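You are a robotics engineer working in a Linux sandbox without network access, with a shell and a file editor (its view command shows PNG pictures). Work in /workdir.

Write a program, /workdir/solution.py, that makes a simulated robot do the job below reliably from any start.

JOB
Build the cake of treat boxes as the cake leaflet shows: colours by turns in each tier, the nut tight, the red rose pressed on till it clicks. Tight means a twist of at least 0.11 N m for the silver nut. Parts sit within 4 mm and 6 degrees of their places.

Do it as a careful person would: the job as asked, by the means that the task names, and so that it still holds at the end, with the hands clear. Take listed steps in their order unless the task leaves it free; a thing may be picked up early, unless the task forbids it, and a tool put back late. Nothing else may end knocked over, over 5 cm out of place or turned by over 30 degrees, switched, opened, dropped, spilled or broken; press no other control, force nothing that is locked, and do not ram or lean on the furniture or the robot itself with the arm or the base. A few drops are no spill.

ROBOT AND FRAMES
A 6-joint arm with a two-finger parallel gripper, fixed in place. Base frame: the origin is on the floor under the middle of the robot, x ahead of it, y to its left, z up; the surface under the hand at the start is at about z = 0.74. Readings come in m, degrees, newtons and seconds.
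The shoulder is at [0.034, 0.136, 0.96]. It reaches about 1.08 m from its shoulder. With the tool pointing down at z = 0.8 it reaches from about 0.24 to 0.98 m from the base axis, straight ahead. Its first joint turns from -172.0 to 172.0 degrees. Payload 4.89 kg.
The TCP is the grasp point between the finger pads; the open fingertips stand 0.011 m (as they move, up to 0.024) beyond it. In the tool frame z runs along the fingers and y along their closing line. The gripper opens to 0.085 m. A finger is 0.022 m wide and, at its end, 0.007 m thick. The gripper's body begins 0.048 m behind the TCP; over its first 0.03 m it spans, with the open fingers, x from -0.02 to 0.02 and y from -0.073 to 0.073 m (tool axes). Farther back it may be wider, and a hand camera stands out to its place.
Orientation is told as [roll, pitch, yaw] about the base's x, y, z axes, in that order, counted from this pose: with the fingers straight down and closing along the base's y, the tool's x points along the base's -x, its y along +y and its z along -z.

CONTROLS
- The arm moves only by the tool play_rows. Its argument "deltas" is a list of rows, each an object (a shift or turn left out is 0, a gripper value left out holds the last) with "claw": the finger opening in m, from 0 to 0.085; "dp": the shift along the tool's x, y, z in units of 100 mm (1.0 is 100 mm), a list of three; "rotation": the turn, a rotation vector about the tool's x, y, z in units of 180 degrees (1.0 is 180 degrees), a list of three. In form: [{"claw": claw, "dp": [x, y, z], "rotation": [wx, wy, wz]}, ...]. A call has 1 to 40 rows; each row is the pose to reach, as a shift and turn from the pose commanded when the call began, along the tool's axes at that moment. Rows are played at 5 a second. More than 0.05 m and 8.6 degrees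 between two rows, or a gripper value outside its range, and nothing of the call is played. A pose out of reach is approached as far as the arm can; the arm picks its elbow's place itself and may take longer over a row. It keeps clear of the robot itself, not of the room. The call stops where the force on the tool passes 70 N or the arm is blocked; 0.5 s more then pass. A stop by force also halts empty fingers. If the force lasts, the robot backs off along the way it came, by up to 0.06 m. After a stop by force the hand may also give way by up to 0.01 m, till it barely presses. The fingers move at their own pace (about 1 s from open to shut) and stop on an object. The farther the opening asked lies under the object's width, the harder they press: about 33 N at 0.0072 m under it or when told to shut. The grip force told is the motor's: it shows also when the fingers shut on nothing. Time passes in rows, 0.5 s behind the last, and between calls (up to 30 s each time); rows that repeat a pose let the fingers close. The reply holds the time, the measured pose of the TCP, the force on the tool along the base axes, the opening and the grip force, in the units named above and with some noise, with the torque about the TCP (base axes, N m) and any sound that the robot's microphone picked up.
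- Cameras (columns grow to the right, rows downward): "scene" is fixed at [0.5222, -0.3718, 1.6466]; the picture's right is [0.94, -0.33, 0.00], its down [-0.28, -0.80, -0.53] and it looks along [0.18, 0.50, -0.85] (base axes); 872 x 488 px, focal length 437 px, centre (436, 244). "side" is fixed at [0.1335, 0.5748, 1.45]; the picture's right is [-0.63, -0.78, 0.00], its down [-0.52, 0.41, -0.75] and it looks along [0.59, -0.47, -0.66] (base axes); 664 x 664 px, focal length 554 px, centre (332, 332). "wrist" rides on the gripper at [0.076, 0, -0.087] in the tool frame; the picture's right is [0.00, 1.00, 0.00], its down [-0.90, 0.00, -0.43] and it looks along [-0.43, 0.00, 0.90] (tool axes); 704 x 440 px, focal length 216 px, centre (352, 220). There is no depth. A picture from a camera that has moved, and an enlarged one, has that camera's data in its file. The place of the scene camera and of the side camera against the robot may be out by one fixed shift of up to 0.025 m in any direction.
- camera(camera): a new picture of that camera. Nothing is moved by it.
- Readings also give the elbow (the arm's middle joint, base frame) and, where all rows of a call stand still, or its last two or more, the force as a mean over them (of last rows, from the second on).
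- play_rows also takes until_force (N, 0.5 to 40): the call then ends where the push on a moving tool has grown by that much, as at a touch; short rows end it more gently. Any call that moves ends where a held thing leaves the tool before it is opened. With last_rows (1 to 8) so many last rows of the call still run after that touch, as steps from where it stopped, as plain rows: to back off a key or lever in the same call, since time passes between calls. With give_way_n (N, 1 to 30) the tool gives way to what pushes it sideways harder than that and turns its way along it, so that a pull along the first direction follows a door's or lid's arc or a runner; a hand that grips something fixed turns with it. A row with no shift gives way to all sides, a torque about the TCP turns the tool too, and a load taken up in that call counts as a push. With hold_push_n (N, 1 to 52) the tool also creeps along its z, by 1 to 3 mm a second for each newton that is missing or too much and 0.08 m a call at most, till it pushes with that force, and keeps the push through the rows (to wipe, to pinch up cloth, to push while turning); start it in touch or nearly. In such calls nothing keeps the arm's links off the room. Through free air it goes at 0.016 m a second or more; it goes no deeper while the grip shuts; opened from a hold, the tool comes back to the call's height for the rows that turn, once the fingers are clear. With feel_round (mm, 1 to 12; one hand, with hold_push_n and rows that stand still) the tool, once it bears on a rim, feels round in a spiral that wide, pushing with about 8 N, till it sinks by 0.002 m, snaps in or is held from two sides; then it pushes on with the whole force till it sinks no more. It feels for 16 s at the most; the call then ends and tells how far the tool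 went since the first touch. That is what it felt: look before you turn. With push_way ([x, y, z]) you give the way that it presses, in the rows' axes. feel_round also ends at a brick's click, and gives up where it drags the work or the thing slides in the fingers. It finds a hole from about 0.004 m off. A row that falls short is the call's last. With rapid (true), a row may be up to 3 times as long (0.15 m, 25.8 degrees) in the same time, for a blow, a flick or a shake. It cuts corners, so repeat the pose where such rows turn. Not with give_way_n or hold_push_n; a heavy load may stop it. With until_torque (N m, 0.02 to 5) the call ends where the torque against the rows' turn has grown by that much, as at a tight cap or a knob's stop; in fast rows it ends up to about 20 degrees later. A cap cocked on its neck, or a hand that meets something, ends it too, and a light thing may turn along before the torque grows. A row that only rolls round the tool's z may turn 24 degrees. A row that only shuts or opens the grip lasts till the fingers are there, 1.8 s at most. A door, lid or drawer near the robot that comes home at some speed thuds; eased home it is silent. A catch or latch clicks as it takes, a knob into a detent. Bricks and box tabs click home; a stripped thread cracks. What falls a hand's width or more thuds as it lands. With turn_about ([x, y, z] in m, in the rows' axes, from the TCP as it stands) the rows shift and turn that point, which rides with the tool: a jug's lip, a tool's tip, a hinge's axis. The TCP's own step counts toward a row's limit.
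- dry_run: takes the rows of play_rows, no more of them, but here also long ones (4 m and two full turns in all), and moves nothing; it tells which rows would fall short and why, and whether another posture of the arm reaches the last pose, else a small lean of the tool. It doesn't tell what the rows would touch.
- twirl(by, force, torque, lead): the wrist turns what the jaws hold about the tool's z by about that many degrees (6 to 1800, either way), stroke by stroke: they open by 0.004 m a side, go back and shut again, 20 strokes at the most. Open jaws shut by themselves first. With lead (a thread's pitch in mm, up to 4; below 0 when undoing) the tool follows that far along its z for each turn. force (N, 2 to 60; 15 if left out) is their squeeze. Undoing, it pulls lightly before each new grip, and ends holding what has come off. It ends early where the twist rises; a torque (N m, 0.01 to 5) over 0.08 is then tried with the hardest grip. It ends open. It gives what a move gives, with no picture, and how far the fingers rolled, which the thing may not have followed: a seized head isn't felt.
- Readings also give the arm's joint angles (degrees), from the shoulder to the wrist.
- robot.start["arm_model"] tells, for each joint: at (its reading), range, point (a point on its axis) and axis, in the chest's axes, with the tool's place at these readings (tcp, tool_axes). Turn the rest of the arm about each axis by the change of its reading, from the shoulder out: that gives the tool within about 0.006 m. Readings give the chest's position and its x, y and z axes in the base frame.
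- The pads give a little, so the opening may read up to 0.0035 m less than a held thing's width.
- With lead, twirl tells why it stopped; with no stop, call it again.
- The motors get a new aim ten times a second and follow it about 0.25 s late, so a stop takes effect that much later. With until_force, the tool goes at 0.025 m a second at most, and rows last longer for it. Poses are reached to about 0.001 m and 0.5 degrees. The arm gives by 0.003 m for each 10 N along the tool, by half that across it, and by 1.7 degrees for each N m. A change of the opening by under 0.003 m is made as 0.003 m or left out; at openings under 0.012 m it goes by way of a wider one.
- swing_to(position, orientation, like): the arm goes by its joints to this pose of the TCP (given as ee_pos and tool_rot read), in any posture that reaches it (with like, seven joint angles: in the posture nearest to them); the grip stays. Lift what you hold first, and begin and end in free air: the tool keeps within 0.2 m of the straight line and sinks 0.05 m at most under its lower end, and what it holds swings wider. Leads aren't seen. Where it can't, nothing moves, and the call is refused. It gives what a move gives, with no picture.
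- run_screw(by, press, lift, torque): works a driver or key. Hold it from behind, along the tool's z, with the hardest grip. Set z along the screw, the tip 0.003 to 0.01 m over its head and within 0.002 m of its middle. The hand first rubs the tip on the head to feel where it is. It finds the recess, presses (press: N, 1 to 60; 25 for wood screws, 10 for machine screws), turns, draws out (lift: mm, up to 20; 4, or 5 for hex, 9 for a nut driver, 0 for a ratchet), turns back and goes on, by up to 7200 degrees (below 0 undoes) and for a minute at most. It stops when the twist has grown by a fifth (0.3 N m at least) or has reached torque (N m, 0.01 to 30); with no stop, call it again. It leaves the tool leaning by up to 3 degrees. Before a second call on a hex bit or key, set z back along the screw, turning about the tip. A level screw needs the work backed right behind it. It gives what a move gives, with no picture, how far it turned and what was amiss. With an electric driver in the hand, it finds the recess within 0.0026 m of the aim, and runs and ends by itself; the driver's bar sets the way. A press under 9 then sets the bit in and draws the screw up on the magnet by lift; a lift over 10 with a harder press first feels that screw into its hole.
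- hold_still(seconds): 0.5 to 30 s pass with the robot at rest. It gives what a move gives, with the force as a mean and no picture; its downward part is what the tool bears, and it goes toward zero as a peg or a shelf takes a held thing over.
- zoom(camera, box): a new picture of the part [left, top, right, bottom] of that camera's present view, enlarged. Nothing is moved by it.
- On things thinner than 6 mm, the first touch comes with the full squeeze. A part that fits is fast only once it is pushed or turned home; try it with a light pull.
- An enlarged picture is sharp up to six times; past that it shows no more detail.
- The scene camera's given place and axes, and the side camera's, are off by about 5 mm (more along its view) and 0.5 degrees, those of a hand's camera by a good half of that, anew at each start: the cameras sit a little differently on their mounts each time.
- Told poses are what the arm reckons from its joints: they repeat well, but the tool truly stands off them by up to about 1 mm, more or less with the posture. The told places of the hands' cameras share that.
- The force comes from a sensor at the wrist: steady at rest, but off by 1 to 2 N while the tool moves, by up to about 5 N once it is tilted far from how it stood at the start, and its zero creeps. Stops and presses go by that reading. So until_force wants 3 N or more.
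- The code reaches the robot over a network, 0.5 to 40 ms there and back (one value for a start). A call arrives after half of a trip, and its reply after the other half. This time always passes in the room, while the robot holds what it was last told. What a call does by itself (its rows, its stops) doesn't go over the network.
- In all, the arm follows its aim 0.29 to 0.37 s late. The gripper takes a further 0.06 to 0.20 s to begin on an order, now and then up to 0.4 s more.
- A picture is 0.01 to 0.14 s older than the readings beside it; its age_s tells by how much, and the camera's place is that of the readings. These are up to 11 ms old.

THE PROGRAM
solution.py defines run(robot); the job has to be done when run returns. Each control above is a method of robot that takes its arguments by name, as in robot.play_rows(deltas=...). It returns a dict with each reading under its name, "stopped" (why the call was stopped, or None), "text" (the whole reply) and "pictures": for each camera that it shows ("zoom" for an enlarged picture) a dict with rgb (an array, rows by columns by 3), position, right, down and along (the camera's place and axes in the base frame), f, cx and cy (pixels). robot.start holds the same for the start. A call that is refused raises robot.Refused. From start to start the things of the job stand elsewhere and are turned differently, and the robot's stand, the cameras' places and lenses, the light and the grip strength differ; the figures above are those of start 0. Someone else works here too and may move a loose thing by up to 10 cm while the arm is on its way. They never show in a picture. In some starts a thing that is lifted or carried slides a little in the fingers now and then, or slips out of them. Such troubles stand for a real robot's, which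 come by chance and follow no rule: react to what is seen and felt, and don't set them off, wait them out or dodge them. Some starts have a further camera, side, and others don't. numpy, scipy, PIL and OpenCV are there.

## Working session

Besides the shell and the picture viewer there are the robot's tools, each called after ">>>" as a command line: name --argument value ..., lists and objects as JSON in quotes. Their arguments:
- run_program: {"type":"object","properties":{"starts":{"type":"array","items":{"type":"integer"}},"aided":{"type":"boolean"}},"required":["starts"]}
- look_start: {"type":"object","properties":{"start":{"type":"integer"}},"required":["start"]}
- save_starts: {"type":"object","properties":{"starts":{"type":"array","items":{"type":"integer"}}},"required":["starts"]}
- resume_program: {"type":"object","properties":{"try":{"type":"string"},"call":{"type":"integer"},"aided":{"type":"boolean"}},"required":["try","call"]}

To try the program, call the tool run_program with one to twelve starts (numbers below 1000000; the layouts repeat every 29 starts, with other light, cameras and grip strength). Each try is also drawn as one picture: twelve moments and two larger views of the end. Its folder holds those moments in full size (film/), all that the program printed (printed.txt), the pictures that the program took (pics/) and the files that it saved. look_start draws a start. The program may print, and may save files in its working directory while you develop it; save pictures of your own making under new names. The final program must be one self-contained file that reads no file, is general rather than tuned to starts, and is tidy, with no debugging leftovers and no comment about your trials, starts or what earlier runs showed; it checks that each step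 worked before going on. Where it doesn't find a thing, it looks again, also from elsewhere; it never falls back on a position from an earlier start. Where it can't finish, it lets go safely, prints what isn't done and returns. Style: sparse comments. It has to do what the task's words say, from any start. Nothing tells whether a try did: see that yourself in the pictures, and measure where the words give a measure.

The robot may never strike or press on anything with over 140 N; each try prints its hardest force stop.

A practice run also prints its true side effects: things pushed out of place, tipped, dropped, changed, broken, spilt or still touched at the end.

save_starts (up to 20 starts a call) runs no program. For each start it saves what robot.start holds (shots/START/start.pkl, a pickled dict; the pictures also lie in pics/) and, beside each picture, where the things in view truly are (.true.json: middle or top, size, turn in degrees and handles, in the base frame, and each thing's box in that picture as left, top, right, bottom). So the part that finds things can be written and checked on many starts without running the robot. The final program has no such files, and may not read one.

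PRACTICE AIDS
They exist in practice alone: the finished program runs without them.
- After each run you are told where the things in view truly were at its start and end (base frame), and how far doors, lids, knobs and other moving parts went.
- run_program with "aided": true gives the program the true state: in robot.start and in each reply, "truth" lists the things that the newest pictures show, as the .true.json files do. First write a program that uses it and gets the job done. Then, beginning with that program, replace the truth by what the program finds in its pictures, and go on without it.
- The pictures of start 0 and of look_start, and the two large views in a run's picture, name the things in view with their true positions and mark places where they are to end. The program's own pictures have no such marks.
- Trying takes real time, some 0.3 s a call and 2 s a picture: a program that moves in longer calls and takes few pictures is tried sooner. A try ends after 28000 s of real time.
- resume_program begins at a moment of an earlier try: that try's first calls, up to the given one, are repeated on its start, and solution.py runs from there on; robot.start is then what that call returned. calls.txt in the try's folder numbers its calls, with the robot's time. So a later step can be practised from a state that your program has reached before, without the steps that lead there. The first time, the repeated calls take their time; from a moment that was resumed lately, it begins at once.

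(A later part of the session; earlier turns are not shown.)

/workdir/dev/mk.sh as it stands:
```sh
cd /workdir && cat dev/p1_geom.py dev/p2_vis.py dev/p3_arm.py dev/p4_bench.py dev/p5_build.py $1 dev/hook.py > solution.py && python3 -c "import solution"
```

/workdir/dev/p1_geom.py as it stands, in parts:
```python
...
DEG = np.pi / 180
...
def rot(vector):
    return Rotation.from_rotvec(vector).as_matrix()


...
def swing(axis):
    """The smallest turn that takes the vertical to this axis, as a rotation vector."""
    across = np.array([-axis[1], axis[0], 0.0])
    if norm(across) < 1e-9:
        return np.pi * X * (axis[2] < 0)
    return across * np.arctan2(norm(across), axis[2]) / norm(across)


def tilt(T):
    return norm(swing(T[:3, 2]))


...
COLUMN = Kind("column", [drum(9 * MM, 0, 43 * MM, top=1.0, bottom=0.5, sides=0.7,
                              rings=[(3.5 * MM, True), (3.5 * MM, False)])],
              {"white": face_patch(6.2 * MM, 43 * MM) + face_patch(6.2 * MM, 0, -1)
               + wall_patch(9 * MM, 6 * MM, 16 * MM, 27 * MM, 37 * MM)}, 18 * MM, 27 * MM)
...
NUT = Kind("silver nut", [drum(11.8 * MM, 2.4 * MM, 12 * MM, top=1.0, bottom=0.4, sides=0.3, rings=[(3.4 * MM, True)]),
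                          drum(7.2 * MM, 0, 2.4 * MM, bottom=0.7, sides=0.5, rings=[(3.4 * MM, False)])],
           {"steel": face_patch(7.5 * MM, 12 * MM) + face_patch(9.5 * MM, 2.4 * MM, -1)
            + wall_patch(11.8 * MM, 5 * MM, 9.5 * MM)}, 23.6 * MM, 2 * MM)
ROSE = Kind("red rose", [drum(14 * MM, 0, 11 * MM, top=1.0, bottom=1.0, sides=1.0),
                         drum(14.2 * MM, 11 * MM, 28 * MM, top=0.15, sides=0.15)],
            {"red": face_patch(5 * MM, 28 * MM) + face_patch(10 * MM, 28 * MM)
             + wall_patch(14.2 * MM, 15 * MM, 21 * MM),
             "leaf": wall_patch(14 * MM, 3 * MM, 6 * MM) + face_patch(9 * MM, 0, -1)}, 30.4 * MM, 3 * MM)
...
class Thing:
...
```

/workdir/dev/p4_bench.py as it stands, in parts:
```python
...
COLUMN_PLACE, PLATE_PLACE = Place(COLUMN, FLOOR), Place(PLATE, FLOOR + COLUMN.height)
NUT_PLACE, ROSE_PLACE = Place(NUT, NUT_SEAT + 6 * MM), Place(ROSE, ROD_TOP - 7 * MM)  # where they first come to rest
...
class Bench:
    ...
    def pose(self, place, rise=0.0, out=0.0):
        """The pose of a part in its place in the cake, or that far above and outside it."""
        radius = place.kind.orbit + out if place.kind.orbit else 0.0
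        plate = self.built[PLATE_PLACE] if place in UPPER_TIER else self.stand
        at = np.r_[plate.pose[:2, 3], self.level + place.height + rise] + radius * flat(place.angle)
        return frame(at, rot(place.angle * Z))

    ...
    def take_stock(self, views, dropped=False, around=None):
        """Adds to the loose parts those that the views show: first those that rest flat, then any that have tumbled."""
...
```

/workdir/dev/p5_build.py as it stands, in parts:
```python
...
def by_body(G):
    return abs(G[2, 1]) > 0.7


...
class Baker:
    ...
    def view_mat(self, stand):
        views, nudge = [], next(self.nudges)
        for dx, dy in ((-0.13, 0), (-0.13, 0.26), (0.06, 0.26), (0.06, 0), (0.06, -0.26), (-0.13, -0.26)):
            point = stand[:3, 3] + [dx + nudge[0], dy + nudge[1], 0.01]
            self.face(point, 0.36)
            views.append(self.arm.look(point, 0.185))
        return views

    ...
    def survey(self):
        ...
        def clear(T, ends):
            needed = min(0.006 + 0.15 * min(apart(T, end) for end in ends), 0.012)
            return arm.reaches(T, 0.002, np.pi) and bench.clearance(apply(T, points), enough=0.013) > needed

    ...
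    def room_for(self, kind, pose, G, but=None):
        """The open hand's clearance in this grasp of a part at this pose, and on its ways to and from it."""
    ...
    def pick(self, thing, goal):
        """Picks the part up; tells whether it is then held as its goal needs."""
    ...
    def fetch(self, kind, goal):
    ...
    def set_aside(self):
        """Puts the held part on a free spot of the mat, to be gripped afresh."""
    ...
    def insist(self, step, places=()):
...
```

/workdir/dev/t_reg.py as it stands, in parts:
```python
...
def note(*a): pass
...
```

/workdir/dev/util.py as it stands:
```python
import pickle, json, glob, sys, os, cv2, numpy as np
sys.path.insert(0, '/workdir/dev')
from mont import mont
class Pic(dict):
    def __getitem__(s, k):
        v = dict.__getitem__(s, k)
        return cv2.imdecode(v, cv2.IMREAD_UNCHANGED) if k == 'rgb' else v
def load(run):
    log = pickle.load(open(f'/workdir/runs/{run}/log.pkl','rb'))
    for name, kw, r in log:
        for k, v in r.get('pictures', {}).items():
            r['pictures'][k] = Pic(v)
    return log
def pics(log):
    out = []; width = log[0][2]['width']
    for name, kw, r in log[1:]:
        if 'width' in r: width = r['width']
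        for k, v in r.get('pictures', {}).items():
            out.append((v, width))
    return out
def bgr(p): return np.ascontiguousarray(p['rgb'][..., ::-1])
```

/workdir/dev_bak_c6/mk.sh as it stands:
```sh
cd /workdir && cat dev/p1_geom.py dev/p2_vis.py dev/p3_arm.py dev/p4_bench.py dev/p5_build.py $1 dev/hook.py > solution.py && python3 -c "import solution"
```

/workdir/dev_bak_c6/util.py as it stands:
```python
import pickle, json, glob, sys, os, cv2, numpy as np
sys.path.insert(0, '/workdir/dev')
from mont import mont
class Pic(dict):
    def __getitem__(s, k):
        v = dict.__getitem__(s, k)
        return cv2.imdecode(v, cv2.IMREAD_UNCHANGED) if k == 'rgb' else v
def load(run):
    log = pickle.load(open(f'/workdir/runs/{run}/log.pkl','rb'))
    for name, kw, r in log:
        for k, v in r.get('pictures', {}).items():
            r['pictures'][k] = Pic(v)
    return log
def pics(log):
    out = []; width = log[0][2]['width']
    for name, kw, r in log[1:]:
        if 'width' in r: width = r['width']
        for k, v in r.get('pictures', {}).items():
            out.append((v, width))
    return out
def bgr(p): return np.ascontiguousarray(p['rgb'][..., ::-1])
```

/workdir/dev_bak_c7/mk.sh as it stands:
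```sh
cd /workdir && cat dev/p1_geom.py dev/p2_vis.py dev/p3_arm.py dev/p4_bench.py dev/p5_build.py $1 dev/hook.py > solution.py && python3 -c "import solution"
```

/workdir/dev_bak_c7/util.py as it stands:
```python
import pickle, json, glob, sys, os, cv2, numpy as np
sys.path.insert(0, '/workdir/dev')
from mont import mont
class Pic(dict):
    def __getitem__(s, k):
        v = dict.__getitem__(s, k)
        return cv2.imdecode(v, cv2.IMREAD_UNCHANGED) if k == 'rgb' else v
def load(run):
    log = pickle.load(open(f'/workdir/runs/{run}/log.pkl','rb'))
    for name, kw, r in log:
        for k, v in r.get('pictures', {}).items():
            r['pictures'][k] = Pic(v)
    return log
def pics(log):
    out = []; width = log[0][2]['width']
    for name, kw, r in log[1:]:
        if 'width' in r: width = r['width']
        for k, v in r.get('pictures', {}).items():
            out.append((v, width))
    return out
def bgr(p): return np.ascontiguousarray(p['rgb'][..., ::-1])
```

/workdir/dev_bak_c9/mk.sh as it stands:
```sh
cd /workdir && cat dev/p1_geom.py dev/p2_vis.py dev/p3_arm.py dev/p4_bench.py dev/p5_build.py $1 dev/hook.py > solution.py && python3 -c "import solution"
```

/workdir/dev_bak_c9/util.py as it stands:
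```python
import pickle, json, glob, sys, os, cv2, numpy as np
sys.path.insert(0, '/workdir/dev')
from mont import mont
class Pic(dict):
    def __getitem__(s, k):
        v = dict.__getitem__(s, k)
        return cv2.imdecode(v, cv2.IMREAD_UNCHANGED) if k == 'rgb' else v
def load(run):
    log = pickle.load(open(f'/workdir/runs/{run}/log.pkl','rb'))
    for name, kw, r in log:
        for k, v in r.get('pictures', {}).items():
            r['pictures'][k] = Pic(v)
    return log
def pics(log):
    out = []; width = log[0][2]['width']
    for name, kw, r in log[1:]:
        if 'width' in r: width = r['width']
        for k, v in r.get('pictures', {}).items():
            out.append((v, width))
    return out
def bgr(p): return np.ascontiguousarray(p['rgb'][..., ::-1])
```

```bash
cd /workdir && cat > dev/bodytest.py <<'EOF'


# ---- development only: lays round parts on their sides, then has the program take them by their ends
def _build(s):
    s.survey()
    bench = s.bench
    for kind, place in ((NUT, NUT_PLACE), (ROSE, ROSE_PLACE), (COLUMN, COLUMN_PLACE)):
        thing = [t for t in bench.loose if t.kind is kind][0]
        try:
            if tilt(thing.pose) < 0.5 or tilt(thing.pose) > 2.6:
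                s.room_for = lambda k, pose, G, but=None: Baker.room_for(s, k, pose, G, but) if abs(G[2, 2] + 0.5) < 0.05 else -1
                s.pick(thing, bench.pose(place))
                del s.room_for
                lean = swing(-s.held.pose[2, :3])
                s.attitude = lambda: rot(-lean * 90 * DEG / norm(lean))
                s.set_aside()
        except (Trouble, IndexError, AttributeError) as e:
            note("SETUP FAILED", e)
        s.__dict__.pop("room_for", None); s.__dict__.pop("attitude", None)
        note("LAID", [t for t in bench.loose if t.kind is kind])
        bench.loose = []
        bench.take_stock(s.view_mat(bench.stand.pose))
        note("SEEN", [t for t in bench.loose if t.kind is kind], bench.doubtful)
        first = [True]
        def rf(k, pose, G, but=None):
            if s.held: first.clear()
            return Baker.room_for(s, k, pose, G, but) if by_body(G) or not first else -1
        s.room_for = rf
        def step():
            s.fetch(kind, bench.pose(place))
            note("FETCHED", Thing(kind, s.arm.pose @ s.held.pose))
            s.set_aside()
        s.insist(step)
        del s.room_for
Baker.build = _build
EOF
sh dev/mk.sh dev/bodytest.py
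```

```text
(no output)
```

>>> run_program --starts '[3,21]'

```text
start 3: the program ran to its end; ended at 1051 s after 401 calls; force stops 0; side effects: none; picture: runs/049_start3/film.png
truly, at the start (base frame, m): cake column middle [0.457, 0.164, 0.771], turned 131.0 degrees; small cake plate middle [0.717, -0.112, 0.775], turned 60.0 degrees; large blue wedge box middle [0.728, 0.243, 0.777], turned -173.0 degrees; large pink wedge box middle [0.624, 0.241, 0.777], turned 171.0 degrees; large blue wedge box middle [0.52, 0.242, 0.777], turned -177.0 degrees; large pink wedge box middle [0.786, 0.334, 0.777], turned 90.0 degrees; large blue wedge box middle [0.624, 0.335, 0.777], turned -170.0 degrees; large pink wedge box middle [0.468, 0.367, 0.777], turned -59.0 degrees; large blue wedge box middle [0.765, 0.43, 0.777], turned 163.0 degrees; large pink wedge box middle [0.624, 0.426, 0.777], turned -177.0 degrees; small green wedge box middle [0.578, -0.093, 0.772], turned -114.0 degrees; small cream wedge box middle [0.59, -0.174, 0.772], turned 171.0 degrees; small green wedge box middle [0.608, -0.269, 0.772], turned 26.0 degrees; small cream wedge box middle [0.46, -0.08, 0.772], turned -93.0 degrees; small green wedge box middle [0.491, -0.168, 0.772], turned 123.0 degrees; small cream wedge box middle [0.517, -0.266, 0.772], turned -51.0 degrees
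truly, at the end (base frame, m): cake column middle [0.487, 0.113, 0.771], turned 175.0 degrees; small cake plate middle [0.717, -0.112, 0.775], turned 60.0 degrees; large blue wedge box middle [0.728, 0.243, 0.777], turned -173.0 degrees; large pink wedge box middle [0.624, 0.241, 0.777], turned 171.0 degrees; large blue wedge box middle [0.52, 0.242, 0.777], turned -177.0 degrees; large pink wedge box middle [0.786, 0.334, 0.777], turned 91.0 degrees; large blue wedge box middle [0.624, 0.335, 0.777], turned -170.0 degrees; large pink wedge box middle [0.468, 0.367, 0.777], turned -59.0 degrees; large blue wedge box middle [0.765, 0.43, 0.777], turned 163.0 degrees; large pink wedge box middle [0.624, 0.426, 0.777], turned -177.0 degrees; small green wedge box middle [0.578, -0.093, 0.772], turned -114.0 degrees; small cream wedge box middle [0.59, -0.174, 0.772], turned 171.0 degrees; small green wedge box middle [0.608, -0.269, 0.772], turned 26.0 degrees; small cream wedge box middle [0.46, -0.08, 0.772], turned -93.0 degrees; small green wedge box middle [0.491, -0.168, 0.772], turned 123.0 degrees; small cream wedge box middle [0.517, -0.266, 0.772], turned -51.0 degrees

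start 21: the program ran to its end; ended at 864 s after 316 calls; force stops 0; side effects: none; picture: runs/049_start21/film.png
truly, at the start (base frame, m): cake column middle [0.463, 0.131, 0.771], turned -32.0 degrees; small cake plate middle [0.695, -0.246, 0.775], turned -174.0 degrees; large blue wedge box middle [0.746, 0.196, 0.777], turned -85.0 degrees; large pink wedge box middle [0.624, 0.191, 0.777], turned 171.0 degrees; large blue wedge box middle [0.52, 0.192, 0.777], turned -177.0 degrees; large pink wedge box middle [0.728, 0.283, 0.777], turned 176.0 degrees; large blue wedge box middle [0.624, 0.285, 0.777], turned -170.0 degrees; large pink wedge box middle [0.484, 0.314, 0.777], turned -61.0 degrees; large blue wedge box middle [0.783, 0.392, 0.777], turned -148.0 degrees; large pink wedge box middle [0.624, 0.376, 0.777], turned -177.0 degrees; small green wedge box middle [0.59, -0.135, 0.772], turned -173.0 degrees; small cream wedge box middle [0.531, -0.206, 0.772], turned -104.0 degrees; small green wedge box middle [0.59, -0.311, 0.772], turned -177.0 degrees; small cream wedge box middle [0.453, -0.093, 0.772], turned 171.0 degrees; small green wedge box middle [0.446, -0.205, 0.772], turned 105.0 degrees; small cream wedge box middle [0.454, -0.293, 0.772], turned 168.0 degrees
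truly, at the end (base frame, m): cake column middle [0.529, 0.363, 0.771], turned 113.0 degrees; small cake plate middle [0.695, -0.246, 0.775], turned -174.0 degrees; large blue wedge box middle [0.746, 0.196, 0.777], turned -85.0 degrees; large pink wedge box middle [0.624, 0.191, 0.777], turned 171.0 degrees; large blue wedge box middle [0.52, 0.192, 0.777], turned -177.0 degrees; large pink wedge box middle [0.728, 0.283, 0.777], turned 176.0 degrees; large blue wedge box middle [0.624, 0.285, 0.777], turned -170.0 degrees; large pink wedge box middle [0.484, 0.314, 0.777], turned -61.0 degrees; large blue wedge box middle [0.783, 0.392, 0.777], turned -148.0 degrees; large pink wedge box middle [0.624, 0.376, 0.777], turned -177.0 degrees; small green wedge box middle [0.59, -0.135, 0.772], turned -173.0 degrees; small cream wedge box middle [0.531, -0.206, 0.772], turned -104.0 degrees; small green wedge box middle [0.59, -0.311, 0.772], turned -177.0 degrees; small cream wedge box middle [0.453, -0.093, 0.772], turned 171.0 degrees; small green wedge box middle [0.446, -0.205, 0.772], turned 105.0 degrees; small cream wedge box middle [0.454, -0.293, 0.772], turned 168.0 degrees
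```

```bash
cd /workdir && for s in 3 21; do echo == $s; grep -v "collar" runs/049_start$s/out.txt | cut -c1-170 | sed 's/silver //; s/red //' | awk '!/spot False 0.[89]|spot False 1/' | head -95; done
```

```text
== 3
[18 25s] mount [ 0.21 -0.01  0.67]
[18 25s] seen [646.61  79.53 752.51]
[22 35s] leaflet 1.00 [64.  0.  0.] 3.0
[22 35s] survey [646.52  79.52 750.56] [ 0.44 -0.32] [0.79 0.47] [0.78 1.02] missing [] odd [] doubtful [<column [843.5 251.3 759.6] yaw 92 tilt 90 s 0.44>, <column [ 720
[28 77s] gripped False 0.0231 [-0.4 -0.1 -1.4] lean 60
[30 79s] inspect [-0.66 -1.03  0.41] [-2.58 -0.99 -1.58] 0.99
[30 79s] set aside <nut [487.5  52.5 762.4] yaw -60 tilt 90 s 1.00>
[32 84s] inspect [-0.07 -0.17 -0.24] [-0.38 -0.2  -0.24] 0.94
[36 90s] LAID [<nut [487.4  51.9 761.1] yaw -60 tilt 90 s 1.00>]
[48 108s] SEEN [<nut [623.7 -10.5 758.6] yaw 162 tilt 58 s 0.50>] [<column [ 355.2 -318.1  757.4] yaw 2 tilt 95 s 0.60>, <column [ 716.7 -120.8  759.6] yaw -82 til
[50 142s] spot False 0.22 [<nut [622.6  -7.9 759.9] yaw 78 tilt 66 s 0.22>, <silver nut [600.5   1.9 750.6] yaw 1 tilt 0 s 0.06>]
[52 147s] spot True 0.00 []
[54 152s] spot False 0.35 [<nut [708.9   2.2 761.6] yaw 141 tilt 88 s 0.35>, <silver nut [736.4 114.2 762.4] yaw -159 tilt 90 s 0.06>]
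[56 155s] spot False 0.25 [<nut [728.8  29.6 762.4] yaw 153 tilt 90 s 0.25>, <silver nut [708.6   0.6 761.6] yaw 129 tilt 88 s 0.21>]
[58 159s] spot True 0.23 [<nut [709.    1.3 761.6] yaw 132 tilt 88 s 0.23>, <silver nut [708.8  23.5 753.7] yaw 104 tilt 30 s 0.19>]
[60 164s] spot False 0.61 [<nut [837.2 283.  762.4] yaw -6 tilt 90 s 0.61>, <silver nut [838.2 259.9 762.4] yaw 8 tilt 90 s 0.53>]
[62 169s] spot True 0.62 [<nut [838.4 269.  768.8] yaw 90 tilt 73 s 0.62>]
[62 169s] no grasp <nut [851.5 268.1 773. ] yaw 176 tilt 108 s 0.62>
[64 175s] spot False 0.68 [<nut [851.2 267.4 773. ] yaw 175 tilt 108 s 0.68>, <silver nut [848.3 253.2 750.6] yaw 2 tilt 0 s 0.50>]
[66 179s] spot True 0.56 [<nut [852.7 268.5 769.8] yaw -88 tilt 90 s 0.60>]
[66 179s] no grasp <nut [852.7 268.5 769.8] yaw -178 tilt 90 s 0.56>
[68 185s] spot False 0.72 [<nut [853.6 267.3 764.9] yaw -177 tilt 97 s 0.72>]
[70 189s] spot True 0.52 [<nut [839.7 268.6 760.7] yaw 94 tilt 60 s 0.57>]
[70 189s] no grasp <nut [852.  269.6 767.6] yaw -177 tilt 119 s 0.52>
[72 195s] spot False 0.65 [<nut [851.5 266.9 768.3] yaw 170 tilt 105 s 0.65>, <silver nut [850.5 249.1 762.4] yaw -177 tilt 90 s 0.58>]
[74 200s] spot True 0.48 [<nut [851.9 266.7 768.3] yaw 166 tilt 105 s 0.61>]
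[76 205s] spot False 0.51 [<nut [852.1 266.  768.6] yaw 158 tilt 107 s 0.51>, <silver nut [854.3 156.  762.3] yaw -178 tilt 96 s 0.51>]
[78 207s] spot False 0.71 [<nut [851.9 266.5 768.6] yaw 165 tilt 107 s 0.71>, <silver nut [847.7 289.9 750.6] yaw -1 tilt 0 s 0.49>]
[80 212s] spot True 0.49 [<nut [851.9 266.6 768.6] yaw 164 tilt 107 s 0.60>]
Trying again: no nut could be found and picked up.
[88 231s] stand [ 0.21 -0.14] 0.75
[100 250s] stock missing [] odd [<nut [ 514.9 -277.4  789.7] yaw -80 tilt 91 s 0.60>] doubtful [<column [844.  250.5 759.5] yaw 92 tilt 90 s 0.49>, <column [ 717. 
[102 283s] spot False 0.60 [<nut [ 513.7 -278.9  789.7] yaw -171 tilt 91 s 0.60>]
[104 288s] spot True 0.19 [<nut [ 512.9 -277.1  789.4] yaw -79 tilt 90 s 0.39>]
[106 293s] spot False 0.56 [<nut [ 499.4 -281.9  789.2] yaw 10 tilt 87 s 0.56>]
[108 295s] spot False 0.58 [<nut [ 498.9 -281.1  793.9] yaw 10 tilt 88 s 0.58>]
[110 300s] spot True 0.19 [<nut [ 499.2 -280.4  793.9] yaw 7 tilt 88 s 0.39>]
[112 303s] spot False 0.61 [<nut [ 515.3 -272.3  810.3] yaw -171 tilt 88 s 0.61>]
[114 307s] spot True 0.25 [<nut [ 515.3 -272.2  810.4] yaw -171 tilt 88 s 0.38>, <silver nut [ 530.3 -265.6  807.7] yaw -101 tilt 60 s 0.26>]
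[116 313s] spot False 0.56 [<nut [ 515.1 -273.   810.3] yaw -172 tilt 88 s 0.56>]
[118 315s] spot False 0.54 [<nut [ 500.8 -274.8  811. ] yaw 9 tilt 92 s 0.54>]
[120 320s] spot True 0.25 [<nut [ 515.3 -272.2  810.6] yaw -81 tilt 90 s 0.37>, <silver nut [ 529.2 -261.6  805.4] yaw -58 tilt 45 s 0.24>]
[122 327s] spot False 0.35 [<nut [615.4 464.8 762.4] yaw 85 tilt 90 s 0.35>, <silver nut [599.2 479.9 750.6] yaw 1 tilt 0 s 0.26>]
[124 332s] spot True 0.18 [<nut [596.6 486.2 759.5] yaw 8 tilt 60 s 0.24>, <silver nut [606.1 459.6 761.2] yaw 180 tilt 75 s 0.23>]
[126 337s] spot False 0.43 [<nut [536.3 488.8 762.3] yaw -90 tilt 90 s 0.43>, <silver nut [613.4 465.1 762.4] yaw 89 tilt 90 s 0.34>]
[128 340s] spot False 0.34 [<nut [535.6 489.4 762.3] yaw -90 tilt 90 s 0.34>, <silver nut [566.8 500.9 762.4] yaw -90 tilt 90 s 0.34>]
[130 344s] spot True 0.24 [<nut [535.9 487.2 761.5] yaw -2 tilt 75 s 0.30>, <silver nut [555.8 460.5 759.6] yaw 180 tilt 60 s 0.10>]
[132 350s] spot False 0.47 [<nut [757.9 399.2 762.4] yaw 97 tilt 90 s 0.47>, <silver nut [787.5 405.9 750.6] yaw -0 tilt 0 s 0.38>]
[134 354s] spot True 0.30 [<nut [780.6 404.  743.2] yaw -180 tilt 65 s 0.30>, <silver nut [759.5 405.9 762.2] yaw -1 tilt 90 s 0.21>]
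[136 359s] spot False 0.54 [<nut [844.5 294.2 765.4] yaw -176 tilt 107 s 0.54>, <silver nut [780.1 404.3 744.3] yaw 178 tilt 74 s 0.46>]
[138 362s] spot False 0.59 [<nut [829.5 293.7 761.5] yaw -2 tilt 74 s 0.59>, <silver nut [848.9 266.1 762.4] yaw -177 tilt 90 s 0.57>]
[140 367s] spot True 0.58 [<nut [838.7 272.1 759.8] yaw 89 tilt 60 s 0.60>, <silver nut [843.3 293.5 765.3] yaw -176 tilt 106 s 0.49>]
[140 367s] no grasp <nut [851.1 272.8 767.1] yaw -178 tilt 120 s 0.58>
[142 373s] spot False 0.58 [<nut [850.7 275.2 764.4] yaw 174 tilt 111 s 0.58>, <silver nut [848.6 253.  750.6] yaw -0 tilt 0 s 0.47>]
[144 378s] spot True 0.60 [<nut [838.4 269.  767.3] yaw 90 tilt 73 s 0.60>]
[144 378s] no grasp <nut [851.7 268.1 771.5] yaw 176 tilt 108 s 0.60>
Trying again: no nut could be found and picked up.
[152 397s] stand [ 0.17 -0.42] 0.66
[164 416s] stock missing [] odd [<nut [750.6 389.4 790.3] yaw -174 tilt 81 s 0.60>] doubtful [<column [ 717.8 -125.   759.4] yaw -82 tilt 90 s 0.53>, <column [847.
[166 452s] spot False 0.53 [<nut [769.2 399.8 767.8] yaw 92 tilt 92 s 0.53>, <silver nut [749.1 398.3 756.6] yaw 96 tilt 88 s 0.38>]
[168 457s] spot True 0.33 [<nut [784.1 400.1 762.3] yaw -178 tilt 45 s 0.33>, <silver nut [757.  399.8 767.4] yaw 178 tilt 90 s 0.26>]
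[170 462s] spot False 0.50 [<nut [841.6 282.7 749.3] yaw -3 tilt 16 s 0.50>, <silver nut [788.  402.  762.4] yaw 97 tilt 90 s 0.39>]
[172 466s] spot False 0.58 [<nut [837.5 262.5 762.4] yaw 7 tilt 90 s 0.58>]
[174 470s] spot True 0.63 [<nut [838.4 269.  766.2] yaw 91 tilt 73 s 0.63>]
[174 470s] no grasp <nut [852.  268.4 770.3] yaw 174 tilt 106 s 0.63>
[176 476s] spot False 0.72 [<nut [851.8 267.  770.3] yaw 172 tilt 106 s 0.72>, <silver nut [851.7 243.3 762.4] yaw 170 tilt 90 s 0.41>]
[178 480s] spot True 0.47 [<nut [851.8 266.9 770.4] yaw 171 tilt 106 s 0.59>]
[180 486s] spot False 0.52 [<nut [851.4 266.5 770.4] yaw 169 tilt 106 s 0.52>, <silver nut [854.2 160.6 762. ] yaw -179 tilt 96 s 0.51>]
[182 488s] spot False 0.71 [<nut [851.9 266.5 770.4] yaw 171 tilt 106 s 0.71>]
[184 493s] spot True 0.58 [<nut [853.6 266.4 766.5] yaw -178 tilt 95 s 0.61>]
[184 493s] no grasp <nut [853.6 266.4 766.5] yaw -180 tilt 95 s 0.58>
[186 498s] spot False 0.74 [<nut [853.  267.5 766.5] yaw -178 tilt 95 s 0.74>]
[188 503s] spot True 0.50 [<nut [853.4 266.5 766.5] yaw -180 tilt 95 s 0.60>]
[188 503s] no grasp <nut [853.4 266.5 766.5] yaw -180 tilt 95 s 0.50>
[190 509s] spot False 0.68 [<nut [853.4 266.5 769.5] yaw -177 tilt 98 s 0.68>]
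[192 513s] spot True 0.55 [<nut [853.5 266.4 769.5] yaw -178 tilt 98 s 0.60>]
[192 513s] no grasp <nut [853.5 266.4 769.5] yaw -179 tilt 98 s 0.55>
[194 519s] spot False 0.75 [<nut [853.6 266.4 769.5] yaw -180 tilt 98 s 0.75>, <silver nut [850.8 248.5 762.4] yaw -174 tilt 90 s 0.41>]
[196 524s] spot True 0.55 [<nut [853.5 266.4 769.5] yaw -179 tilt 98 s 0.61>]
[196 524s] no grasp <nut [853.5 266.4 769.5] yaw -179 tilt 98 s 0.55>
Trying again: no nut could be found and picked up.
[204 543s] stand [ 0.26 -0.45] 0.65
[216 562s] stock missing [] odd [<nut [742.2 393.1 811.3] yaw -174 tilt 75 s 0.55>] doubtful [<small cream box [831.8 137.3 762.6] yaw 31 tilt 85 s 0.23>, <column 
[218 598s] spot False 0.35 [<nut [748.4 398.9 762.4] yaw 102 tilt 90 s 0.35>, <silver nut [771.  401.9 750.6] yaw 2 tilt 0 s 0.24>]
[220 602s] spot True 0.22 [<nut [765.9 397.7 759.6] yaw 174 tilt 60 s 0.26>, <silver nut [750.2 403.5 771.7] yaw 2 tilt 99 s 0.14>]
[222 608s] spot False 0.54 [<nut [771.3 400.4 762.4] yaw 95 tilt 90 s 0.54>, <silver nut [649.4 406.  762.4] yaw 116 tilt 90 s 0.50>]
[224 610s] spot False 0.60 [<nut [795.9 403.4 762.4] yaw 95 tilt 90 s 0.60>, <silver nut [755.3 399.3 762.4] yaw 96 tilt 90 s 0.37>]
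[226 615s] spot True 0.33 [<nut [801.3 398.9 763.9] yaw -98 tilt 77 s 0.33>, <silver nut [777.  407.5 762.4] yaw -0 tilt 90 s 0.29>]
[229 627s] spot False 0.59 [<nut [ 514.9 -271.4  812.6] yaw -170 tilt 88 s 0.59>]
[231 631s] spot True 0.24 [<nut [ 515.  -272.2  812.6] yaw -170 tilt 88 s 0.33>, <silver nut [ 529.5 -264.5  809.9] yaw -100 tilt 60 s 0.24>]
[233 637s] spot False 0.54 [<nut [ 515.3 -272.8  812.6] yaw -170 tilt 88 s 0.54>]
[235 639s] spot False 0.52 [<nut [ 500.9 -274.5  813.1] yaw 8 tilt 92 s 0.52>]
[237 644s] spot True 0.31 [<nut [ 513.8 -271.2  811.6] yaw -75 tilt 75 s 0.41>, <silver nut [ 530.3 -265.4  809.8] yaw -101 tilt 60 s 0.25>]
[239 654s] spot False 0.61 [<nut [785.  403.1 763. ] yaw 95 tilt 85 s 0.61>, <silver nut [758.4 399.5 762.4] yaw 97 tilt 90 s 0.40>]
[241 658s] spot True 0.36 [<nut [791.9 397.4 760.5] yaw 110 tilt 60 s 0.36>, <silver nut [765.9 405.3 770.6] yaw 3 tilt 98 s 0.23>]
== 21
[18 25s] mount [ 0.15 -0.11  0.54]
[18 25s] seen [646.67  30.38 751.22]
[22 35s] leaflet 1.00 [54.  0.  0.] 8.0
[22 35s] survey [646.64  30.37 750.39] [ 0.44 -0.37] [0.79 0.43] [0.89 1.02] missing [] odd [<nut [434.4  11.  746.6] yaw -87 tilt 50 s 0.75>] doubtful [<large blu
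[22 35s] LAID [<nut [434.4  11.  746.6] yaw -87 tilt 50 s 0.75>]
[34 83s] SEEN [<nut [434.4  11.1 746.7] yaw -101 tilt 51 s 0.74>] [<small cream box [815.1 -73.  769.4] yaw 111 tilt 90 s 0.20>, <column [ 355.7 -367.4  759.4] yaw
[38 122s] spot True 0.92 [<nut [434.6  11.  747.9] yaw 180 tilt 51 s 0.93>]
[38 122s] no grasp <nut [434.6  11.  748. ] yaw 180 tilt 51 s 0.92>
[42 132s] spot True 0.90 [<nut [434.4  11.  747. ] yaw -87 tilt 49 s 0.90>, <silver nut [424.4  28.9 741.4] yaw 88 tilt 89 s 0.37>]
[42 132s] no grasp <nut [434.4  11.  747.8] yaw 180 tilt 49 s 0.90>
[46 142s] spot True 0.92 [<nut [434.7  11.1 747.5] yaw 180 tilt 49 s 0.92>]
[46 142s] no grasp <nut [434.7  11.1 747.8] yaw 180 tilt 49 s 0.92>
[50 152s] spot True 0.90 [<nut [434.6  11.2 747.5] yaw -180 tilt 49 s 0.90>]
[50 152s] no grasp <nut [434.6  11.2 747.8] yaw -180 tilt 49 s 0.90>
[54 162s] spot True 0.93 [<nut [434.6  11.2 747.5] yaw 180 tilt 49 s 0.93>]
[54 162s] no grasp <nut [434.6  11.2 747.8] yaw 180 tilt 49 s 0.93>
Trying again: no nut could be found and picked up.
[61 177s] stand [-0.  0.] 0.67
[73 196s] stock missing [] odd [<nut [434.4  11.1 747. ] yaw -95 tilt 50 s 0.72>] doubtful [<column [820.6 190.1 754.5] yaw -71 tilt 100 s 0.46>, <column [ 699.9 -
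[77 235s] spot True 0.89 [<nut [434.6  11.1 747.6] yaw 179 tilt 50 s 0.89>]
[77 235s] no grasp <nut [434.6  11.1 747.9] yaw 179 tilt 50 s 0.89>
[81 245s] spot True 0.92 [<nut [434.6  11.  747.6] yaw 180 tilt 50 s 0.92>]
[81 245s] no grasp <nut [434.6  11.  747.9] yaw 180 tilt 50 s 0.92>
[85 255s] spot True 0.92 [<nut [434.7  10.9 747.6] yaw 180 tilt 50 s 0.93>]
[85 255s] no grasp <nut [434.7  10.9 747.9] yaw 180 tilt 50 s 0.92>
[89 266s] spot True 0.89 [<nut [434.5  11.1 747.6] yaw 180 tilt 50 s 0.89>]
[89 266s] no grasp <nut [434.5  11.1 747.9] yaw 180 tilt 50 s 0.89>
[93 276s] spot True 0.92 [<nut [434.7  11.1 747.8] yaw 180 tilt 50 s 0.93>, <silver nut [433.2   4.4 736.8] yaw -68 tilt 96 s 0.47>]
[93 276s] no grasp <nut [434.7  11.1 747.9] yaw 180 tilt 50 s 0.92>
Trying again: no nut could be found and picked up.
[100 291s] stand [-0.07  0.  ] 0.69
[112 310s] stock missing [] odd [<nut [434.5  10.8 747. ] yaw -92 tilt 50 s 0.72>] doubtful [<small cream box [805.7  84.8 769.5] yaw -113 tilt 90 s 0.20>, <column
[116 349s] spot True 0.95 [<nut [434.6  11.1 747.6] yaw 180 tilt 50 s 0.95>]
[116 349s] no grasp <nut [434.6  11.1 747.8] yaw 180 tilt 50 s 0.95>
[120 359s] spot True 0.92 [<nut [434.4  11.1 747.5] yaw 180 tilt 50 s 0.92>, <silver nut [424.6  26.1 738.9] yaw 88 tilt 90 s 0.35>]
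[120 359s] no grasp <nut [434.4  11.1 747.8] yaw 180 tilt 50 s 0.92>
[124 370s] spot True 0.89 [<nut [434.6  11.  746.4] yaw 179 tilt 49 s 0.89>, <silver nut [422.9  30.3 751.2] yaw 85 tilt 75 s 0.44>]
[124 370s] no grasp <nut [434.6  11.  747.8] yaw 180 tilt 49 s 0.89>
[128 380s] spot True 0.94 [<nut [434.5  11.1 747.5] yaw 180 tilt 49 s 0.94>]
[128 380s] no grasp <nut [434.5  11.1 747.8] yaw 180 tilt 49 s 0.94>
[132 390s] spot True 0.90 [<nut [434.4  11.3 747.4] yaw 180 tilt 49 s 0.90>, <silver nut [433.3   5.3 735.8] yaw -64 tilt 99 s 0.48>]
[132 390s] no grasp <nut [434.4  11.3 747.8] yaw 180 tilt 49 s 0.90>
Trying again: no nut could be found and picked up.
[139 406s] stand [ 0.03 -0.  ] 0.68
[151 425s] stock missing [] odd [<nut [434.4  10.9 746.6] yaw -91 tilt 50 s 0.72>] doubtful [<column [821.5 189.  752.3] yaw -83 tilt 90 s 0.46>, <column [ 696.6 -
[155 464s] spot True 0.93 [<nut [434.4  11.2 747.7] yaw 180 tilt 50 s 0.93>, <silver nut [424.1  27.8 740.3] yaw 86 tilt 91 s 0.30>]
[155 464s] no grasp <nut [434.4  11.2 747.9] yaw 180 tilt 50 s 0.93>
[159 474s] spot True 0.93 [<nut [434.6  11.2 747.7] yaw 180 tilt 50 s 0.93>, <silver nut [433.5   5.4 737.8] yaw -63 tilt 98 s 0.55>]
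[159 474s] no grasp <nut [434.6  11.2 747.9] yaw 180 tilt 50 s 0.93>
[163 484s] spot True 0.90 [<nut [434.6  11.  747.7] yaw 180 tilt 50 s 0.90>]
[163 484s] no grasp <nut [434.6  11.  747.9] yaw 180 tilt 50 s 0.90>
[167 494s] spot True 0.91 [<nut [434.5  11.2 747.7] yaw 180 tilt 50 s 0.91>, <silver nut [424.8  26.7 738.2] yaw 88 tilt 89 s 0.37>]
[167 494s] no grasp <nut [434.5  11.2 747.9] yaw 180 tilt 50 s 0.91>
[171 504s] spot True 0.91 [<nut [434.7  11.2 747.6] yaw 180 tilt 50 s 0.91>]
[171 504s] no grasp <nut [434.7  11.2 747.9] yaw 180 tilt 50 s 0.91>
Trying again: no nut could be found and picked up.
[177 517s] gripped False 0.03 [1.  1.  0.2] lean 60
[179 519s] inspect [-0.08 -0.75  0.19] [-1.48  1.12  0.97] 1.0
[179 519s] set aside <rose [507.6  63.4 764.6] yaw -150 tilt 90 s 1.00>
[181 525s] inspect [ 0.   -0.   -0.07] [ 0.15  0.01 -0.04] 1.0
[185 531s] LAID [<rose [507.4  63.8 764.3] yaw -150 tilt 90 s 1.00>]
[197 550s] SEEN [<rose [507.1  62.4 764.5] yaw 150 tilt 90 s 0.79>] [<column [ 355.2 -367.6  757.6] yaw -10 tilt 93 s 0.64>, <column [ 693.3 -254.7  761.8] yaw -83 ti
[201 589s] spot True 0.93 [<rose [507.3  62.3 764.4] yaw 149 tilt 90 s 0.93>]
[205 601s] gripped False 0.0304 [-0.5  0.4 -0.3] lean 0
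[207 603s] inspect [-0.25 -0.66 -0.09] [-2.59 -0.28  0.09] 1.0
[207 603s] set aside <rose [487.6  63.4 764.6] yaw 90 tilt 90 s 1.00>
[209 607s] inspect [-0.08  0.14 -0.1 ] [ 0.51 -0.25  0.15] 1.01
[217 623s] spot True 0.86 [<rose [487.3  62.  764.5] yaw 178 tilt 90 s 0.86>]
[221 635s] gripped False 0.03 [-0.6  0.4 -0.1] lean 15
[223 637s] inspect [ 0.74 -0.45  0.17] [-1.64 -1.76  0.43] 0.99
[223 637s] set aside <rose [467.6  83.4 750.4] yaw 60 tilt 0 s 1.00>
[225 651s] inspect [0.19 0.01 0.01] [ 0.05 -0.7  -0.04] 0.98
[235 671s] gripped True 0.0308 [-0.5  0.  -0.6] lean 0
[237 673s] inspect [ 0.04  0.28 -0.25] [ 0.36 -0.31  0.15] 0.97
[237 673s] FETCHED <rose [466.8  83.7 770.3] yaw -94 tilt 0 s 1.00>
[237 673s] set aside <rose [487.6  83.4 750.4] yaw -60 tilt 0 s 1.00>
[239 676s] inspect [-0.04  0.17 -0.14] [0.04 0.1  0.87] 0.97
[250 702s] gripped False 0.018 [0.8 0.3 0. ] lean 60
[252 704s] inspect [-0.58  0.05  0.31] [-0.17  0.01 -0.05] 1.02
[252 704s] set aside <column [487.6  23.4 762. ] yaw 30 tilt 90 s 1.00>
[254 712s] inspect [ 0.05  0.03 -0.12] [ 0.08 -0.13 -0.02] 1.02
[258 718s] LAID [<column [487.4  23.2 761.4] yaw 30 tilt 90 s 1.00>]
[270 737s] SEEN [<column [485.9  24.4 758.8] yaw -105 tilt 90 s 0.94>] [<small cream box [816.5  66.  763.1] yaw 28 tilt 90 s 0.23>, <column [820.7 174.7 759.4] yaw 94 ti
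[274 776s] spot True 0.92 [<column [485.8  24.6 759.2] yaw -15 tilt 90 s 0.95>]
[278 787s] gripped False 0.0428 [-0.5  0.7 -1. ] lean 0
[280 789s] inspect [ 0.11  0.33 -0.  ] [-0.2   0.    0.02] 1.03
[280 789s] set aside <column [487.6 -16.6 759.4] yaw 60 tilt 90 s 1.00>
[282 792s] inspect [ 0.03 -0.01 -0.  ] [-0.03 -0.    0.  ] 1.04
[290 808s] spot True 1.00 [<column [511.3  19.7 759. ] yaw -30 tilt 90 s 1.00>, <column [476.4  -4.6 753.7] yaw 2 tilt 5 s 0.16>]
[294 819s] gripped False 0.0172 [-0.3  0.4 -0.2] lean 15
[296 821s] inspect [ 0.4  -0.23  0.44] [ 0.25  0.2  -0.05] 1.02
[296 821s] set aside <column [527.6 363.4 750.4] yaw -90 tilt 0 s 1.00>
[298 834s] inspect [ 0.12  0.05 -0.1 ] [ 0.13 -0.07 -0.03] 1.04
[308 853s] gripped True 0.0176 [-0.3  1.  -0.6] lean 25
[310 855s] inspect [-0.35 -0.66 -0.41] [-0.32  0.42 -0.76] 1.03
```

```bash
cd /workdir && cat dev/t_pics.py; ls runs/049_start3/film; python3 dev/t_pics.py 049_start3 30 68 5 0.5
```

```text
import sys,glob,cv2,numpy as np
sys.path.insert(0,'/workdir/dev')
from util import mont
run=sys.argv[1]; fs=sorted(glob.glob(f'/workdir/runs/{run}/pics/*.png'))
calls=[l.split() for l in open(f'/workdir/runs/{run}/calls.txt')]
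pc=[int(c[0]) for c in calls if c[3] in('zoom','camera')]
fs=[f for f in fs if not f.split('/')[-1].startswith('000')]
fs=[f for f in fs if 'zoom' in f or 'wrist' in f]
print(len(fs),len(pc))
m=dict(zip(pc,fs)); a,b=int(sys.argv[2]),int(sys.argv[3]); ims=[]
for c in pc:
    if a<=c<=b:
        im=cv2.imread(m[c]); cv2.putText(im,f'{c}',(5,30),0,1,(0,255,255),2); ims.append(im); print(c,m[c].split('/')[-1],end='; ')
cv2.imwrite('/workdir/pics/m.png',mont(ims,int(sys.argv[4]),float(sys.argv[5])))
00_0s.png
01_25s.png
02_84s.png
03_108s.png
04_175s.png
05_223s.png
06_320s.png
07_401s.png
08_537s.png
09_701s.png
10_870s.png
11_1051s.png
165 165
30 037_zoom.png; 32 040_zoom.png; 38 047_zoom.png; 40 050_zoom.png; 42 052_zoom.png; 44 055_zoom.png; 46 057_zoom.png; 48 060_zoom.png; 50 063_zoom.png; 52 065_zoom.png; 54 068_zoom.png; 56 070_zoom.png; 58 072_zoom.png; 60 075_zoom.png; 62 077_zoom.png; 64 080_zoom.png; 66 082_zoom.png; 68 085_zoom.png; 
```

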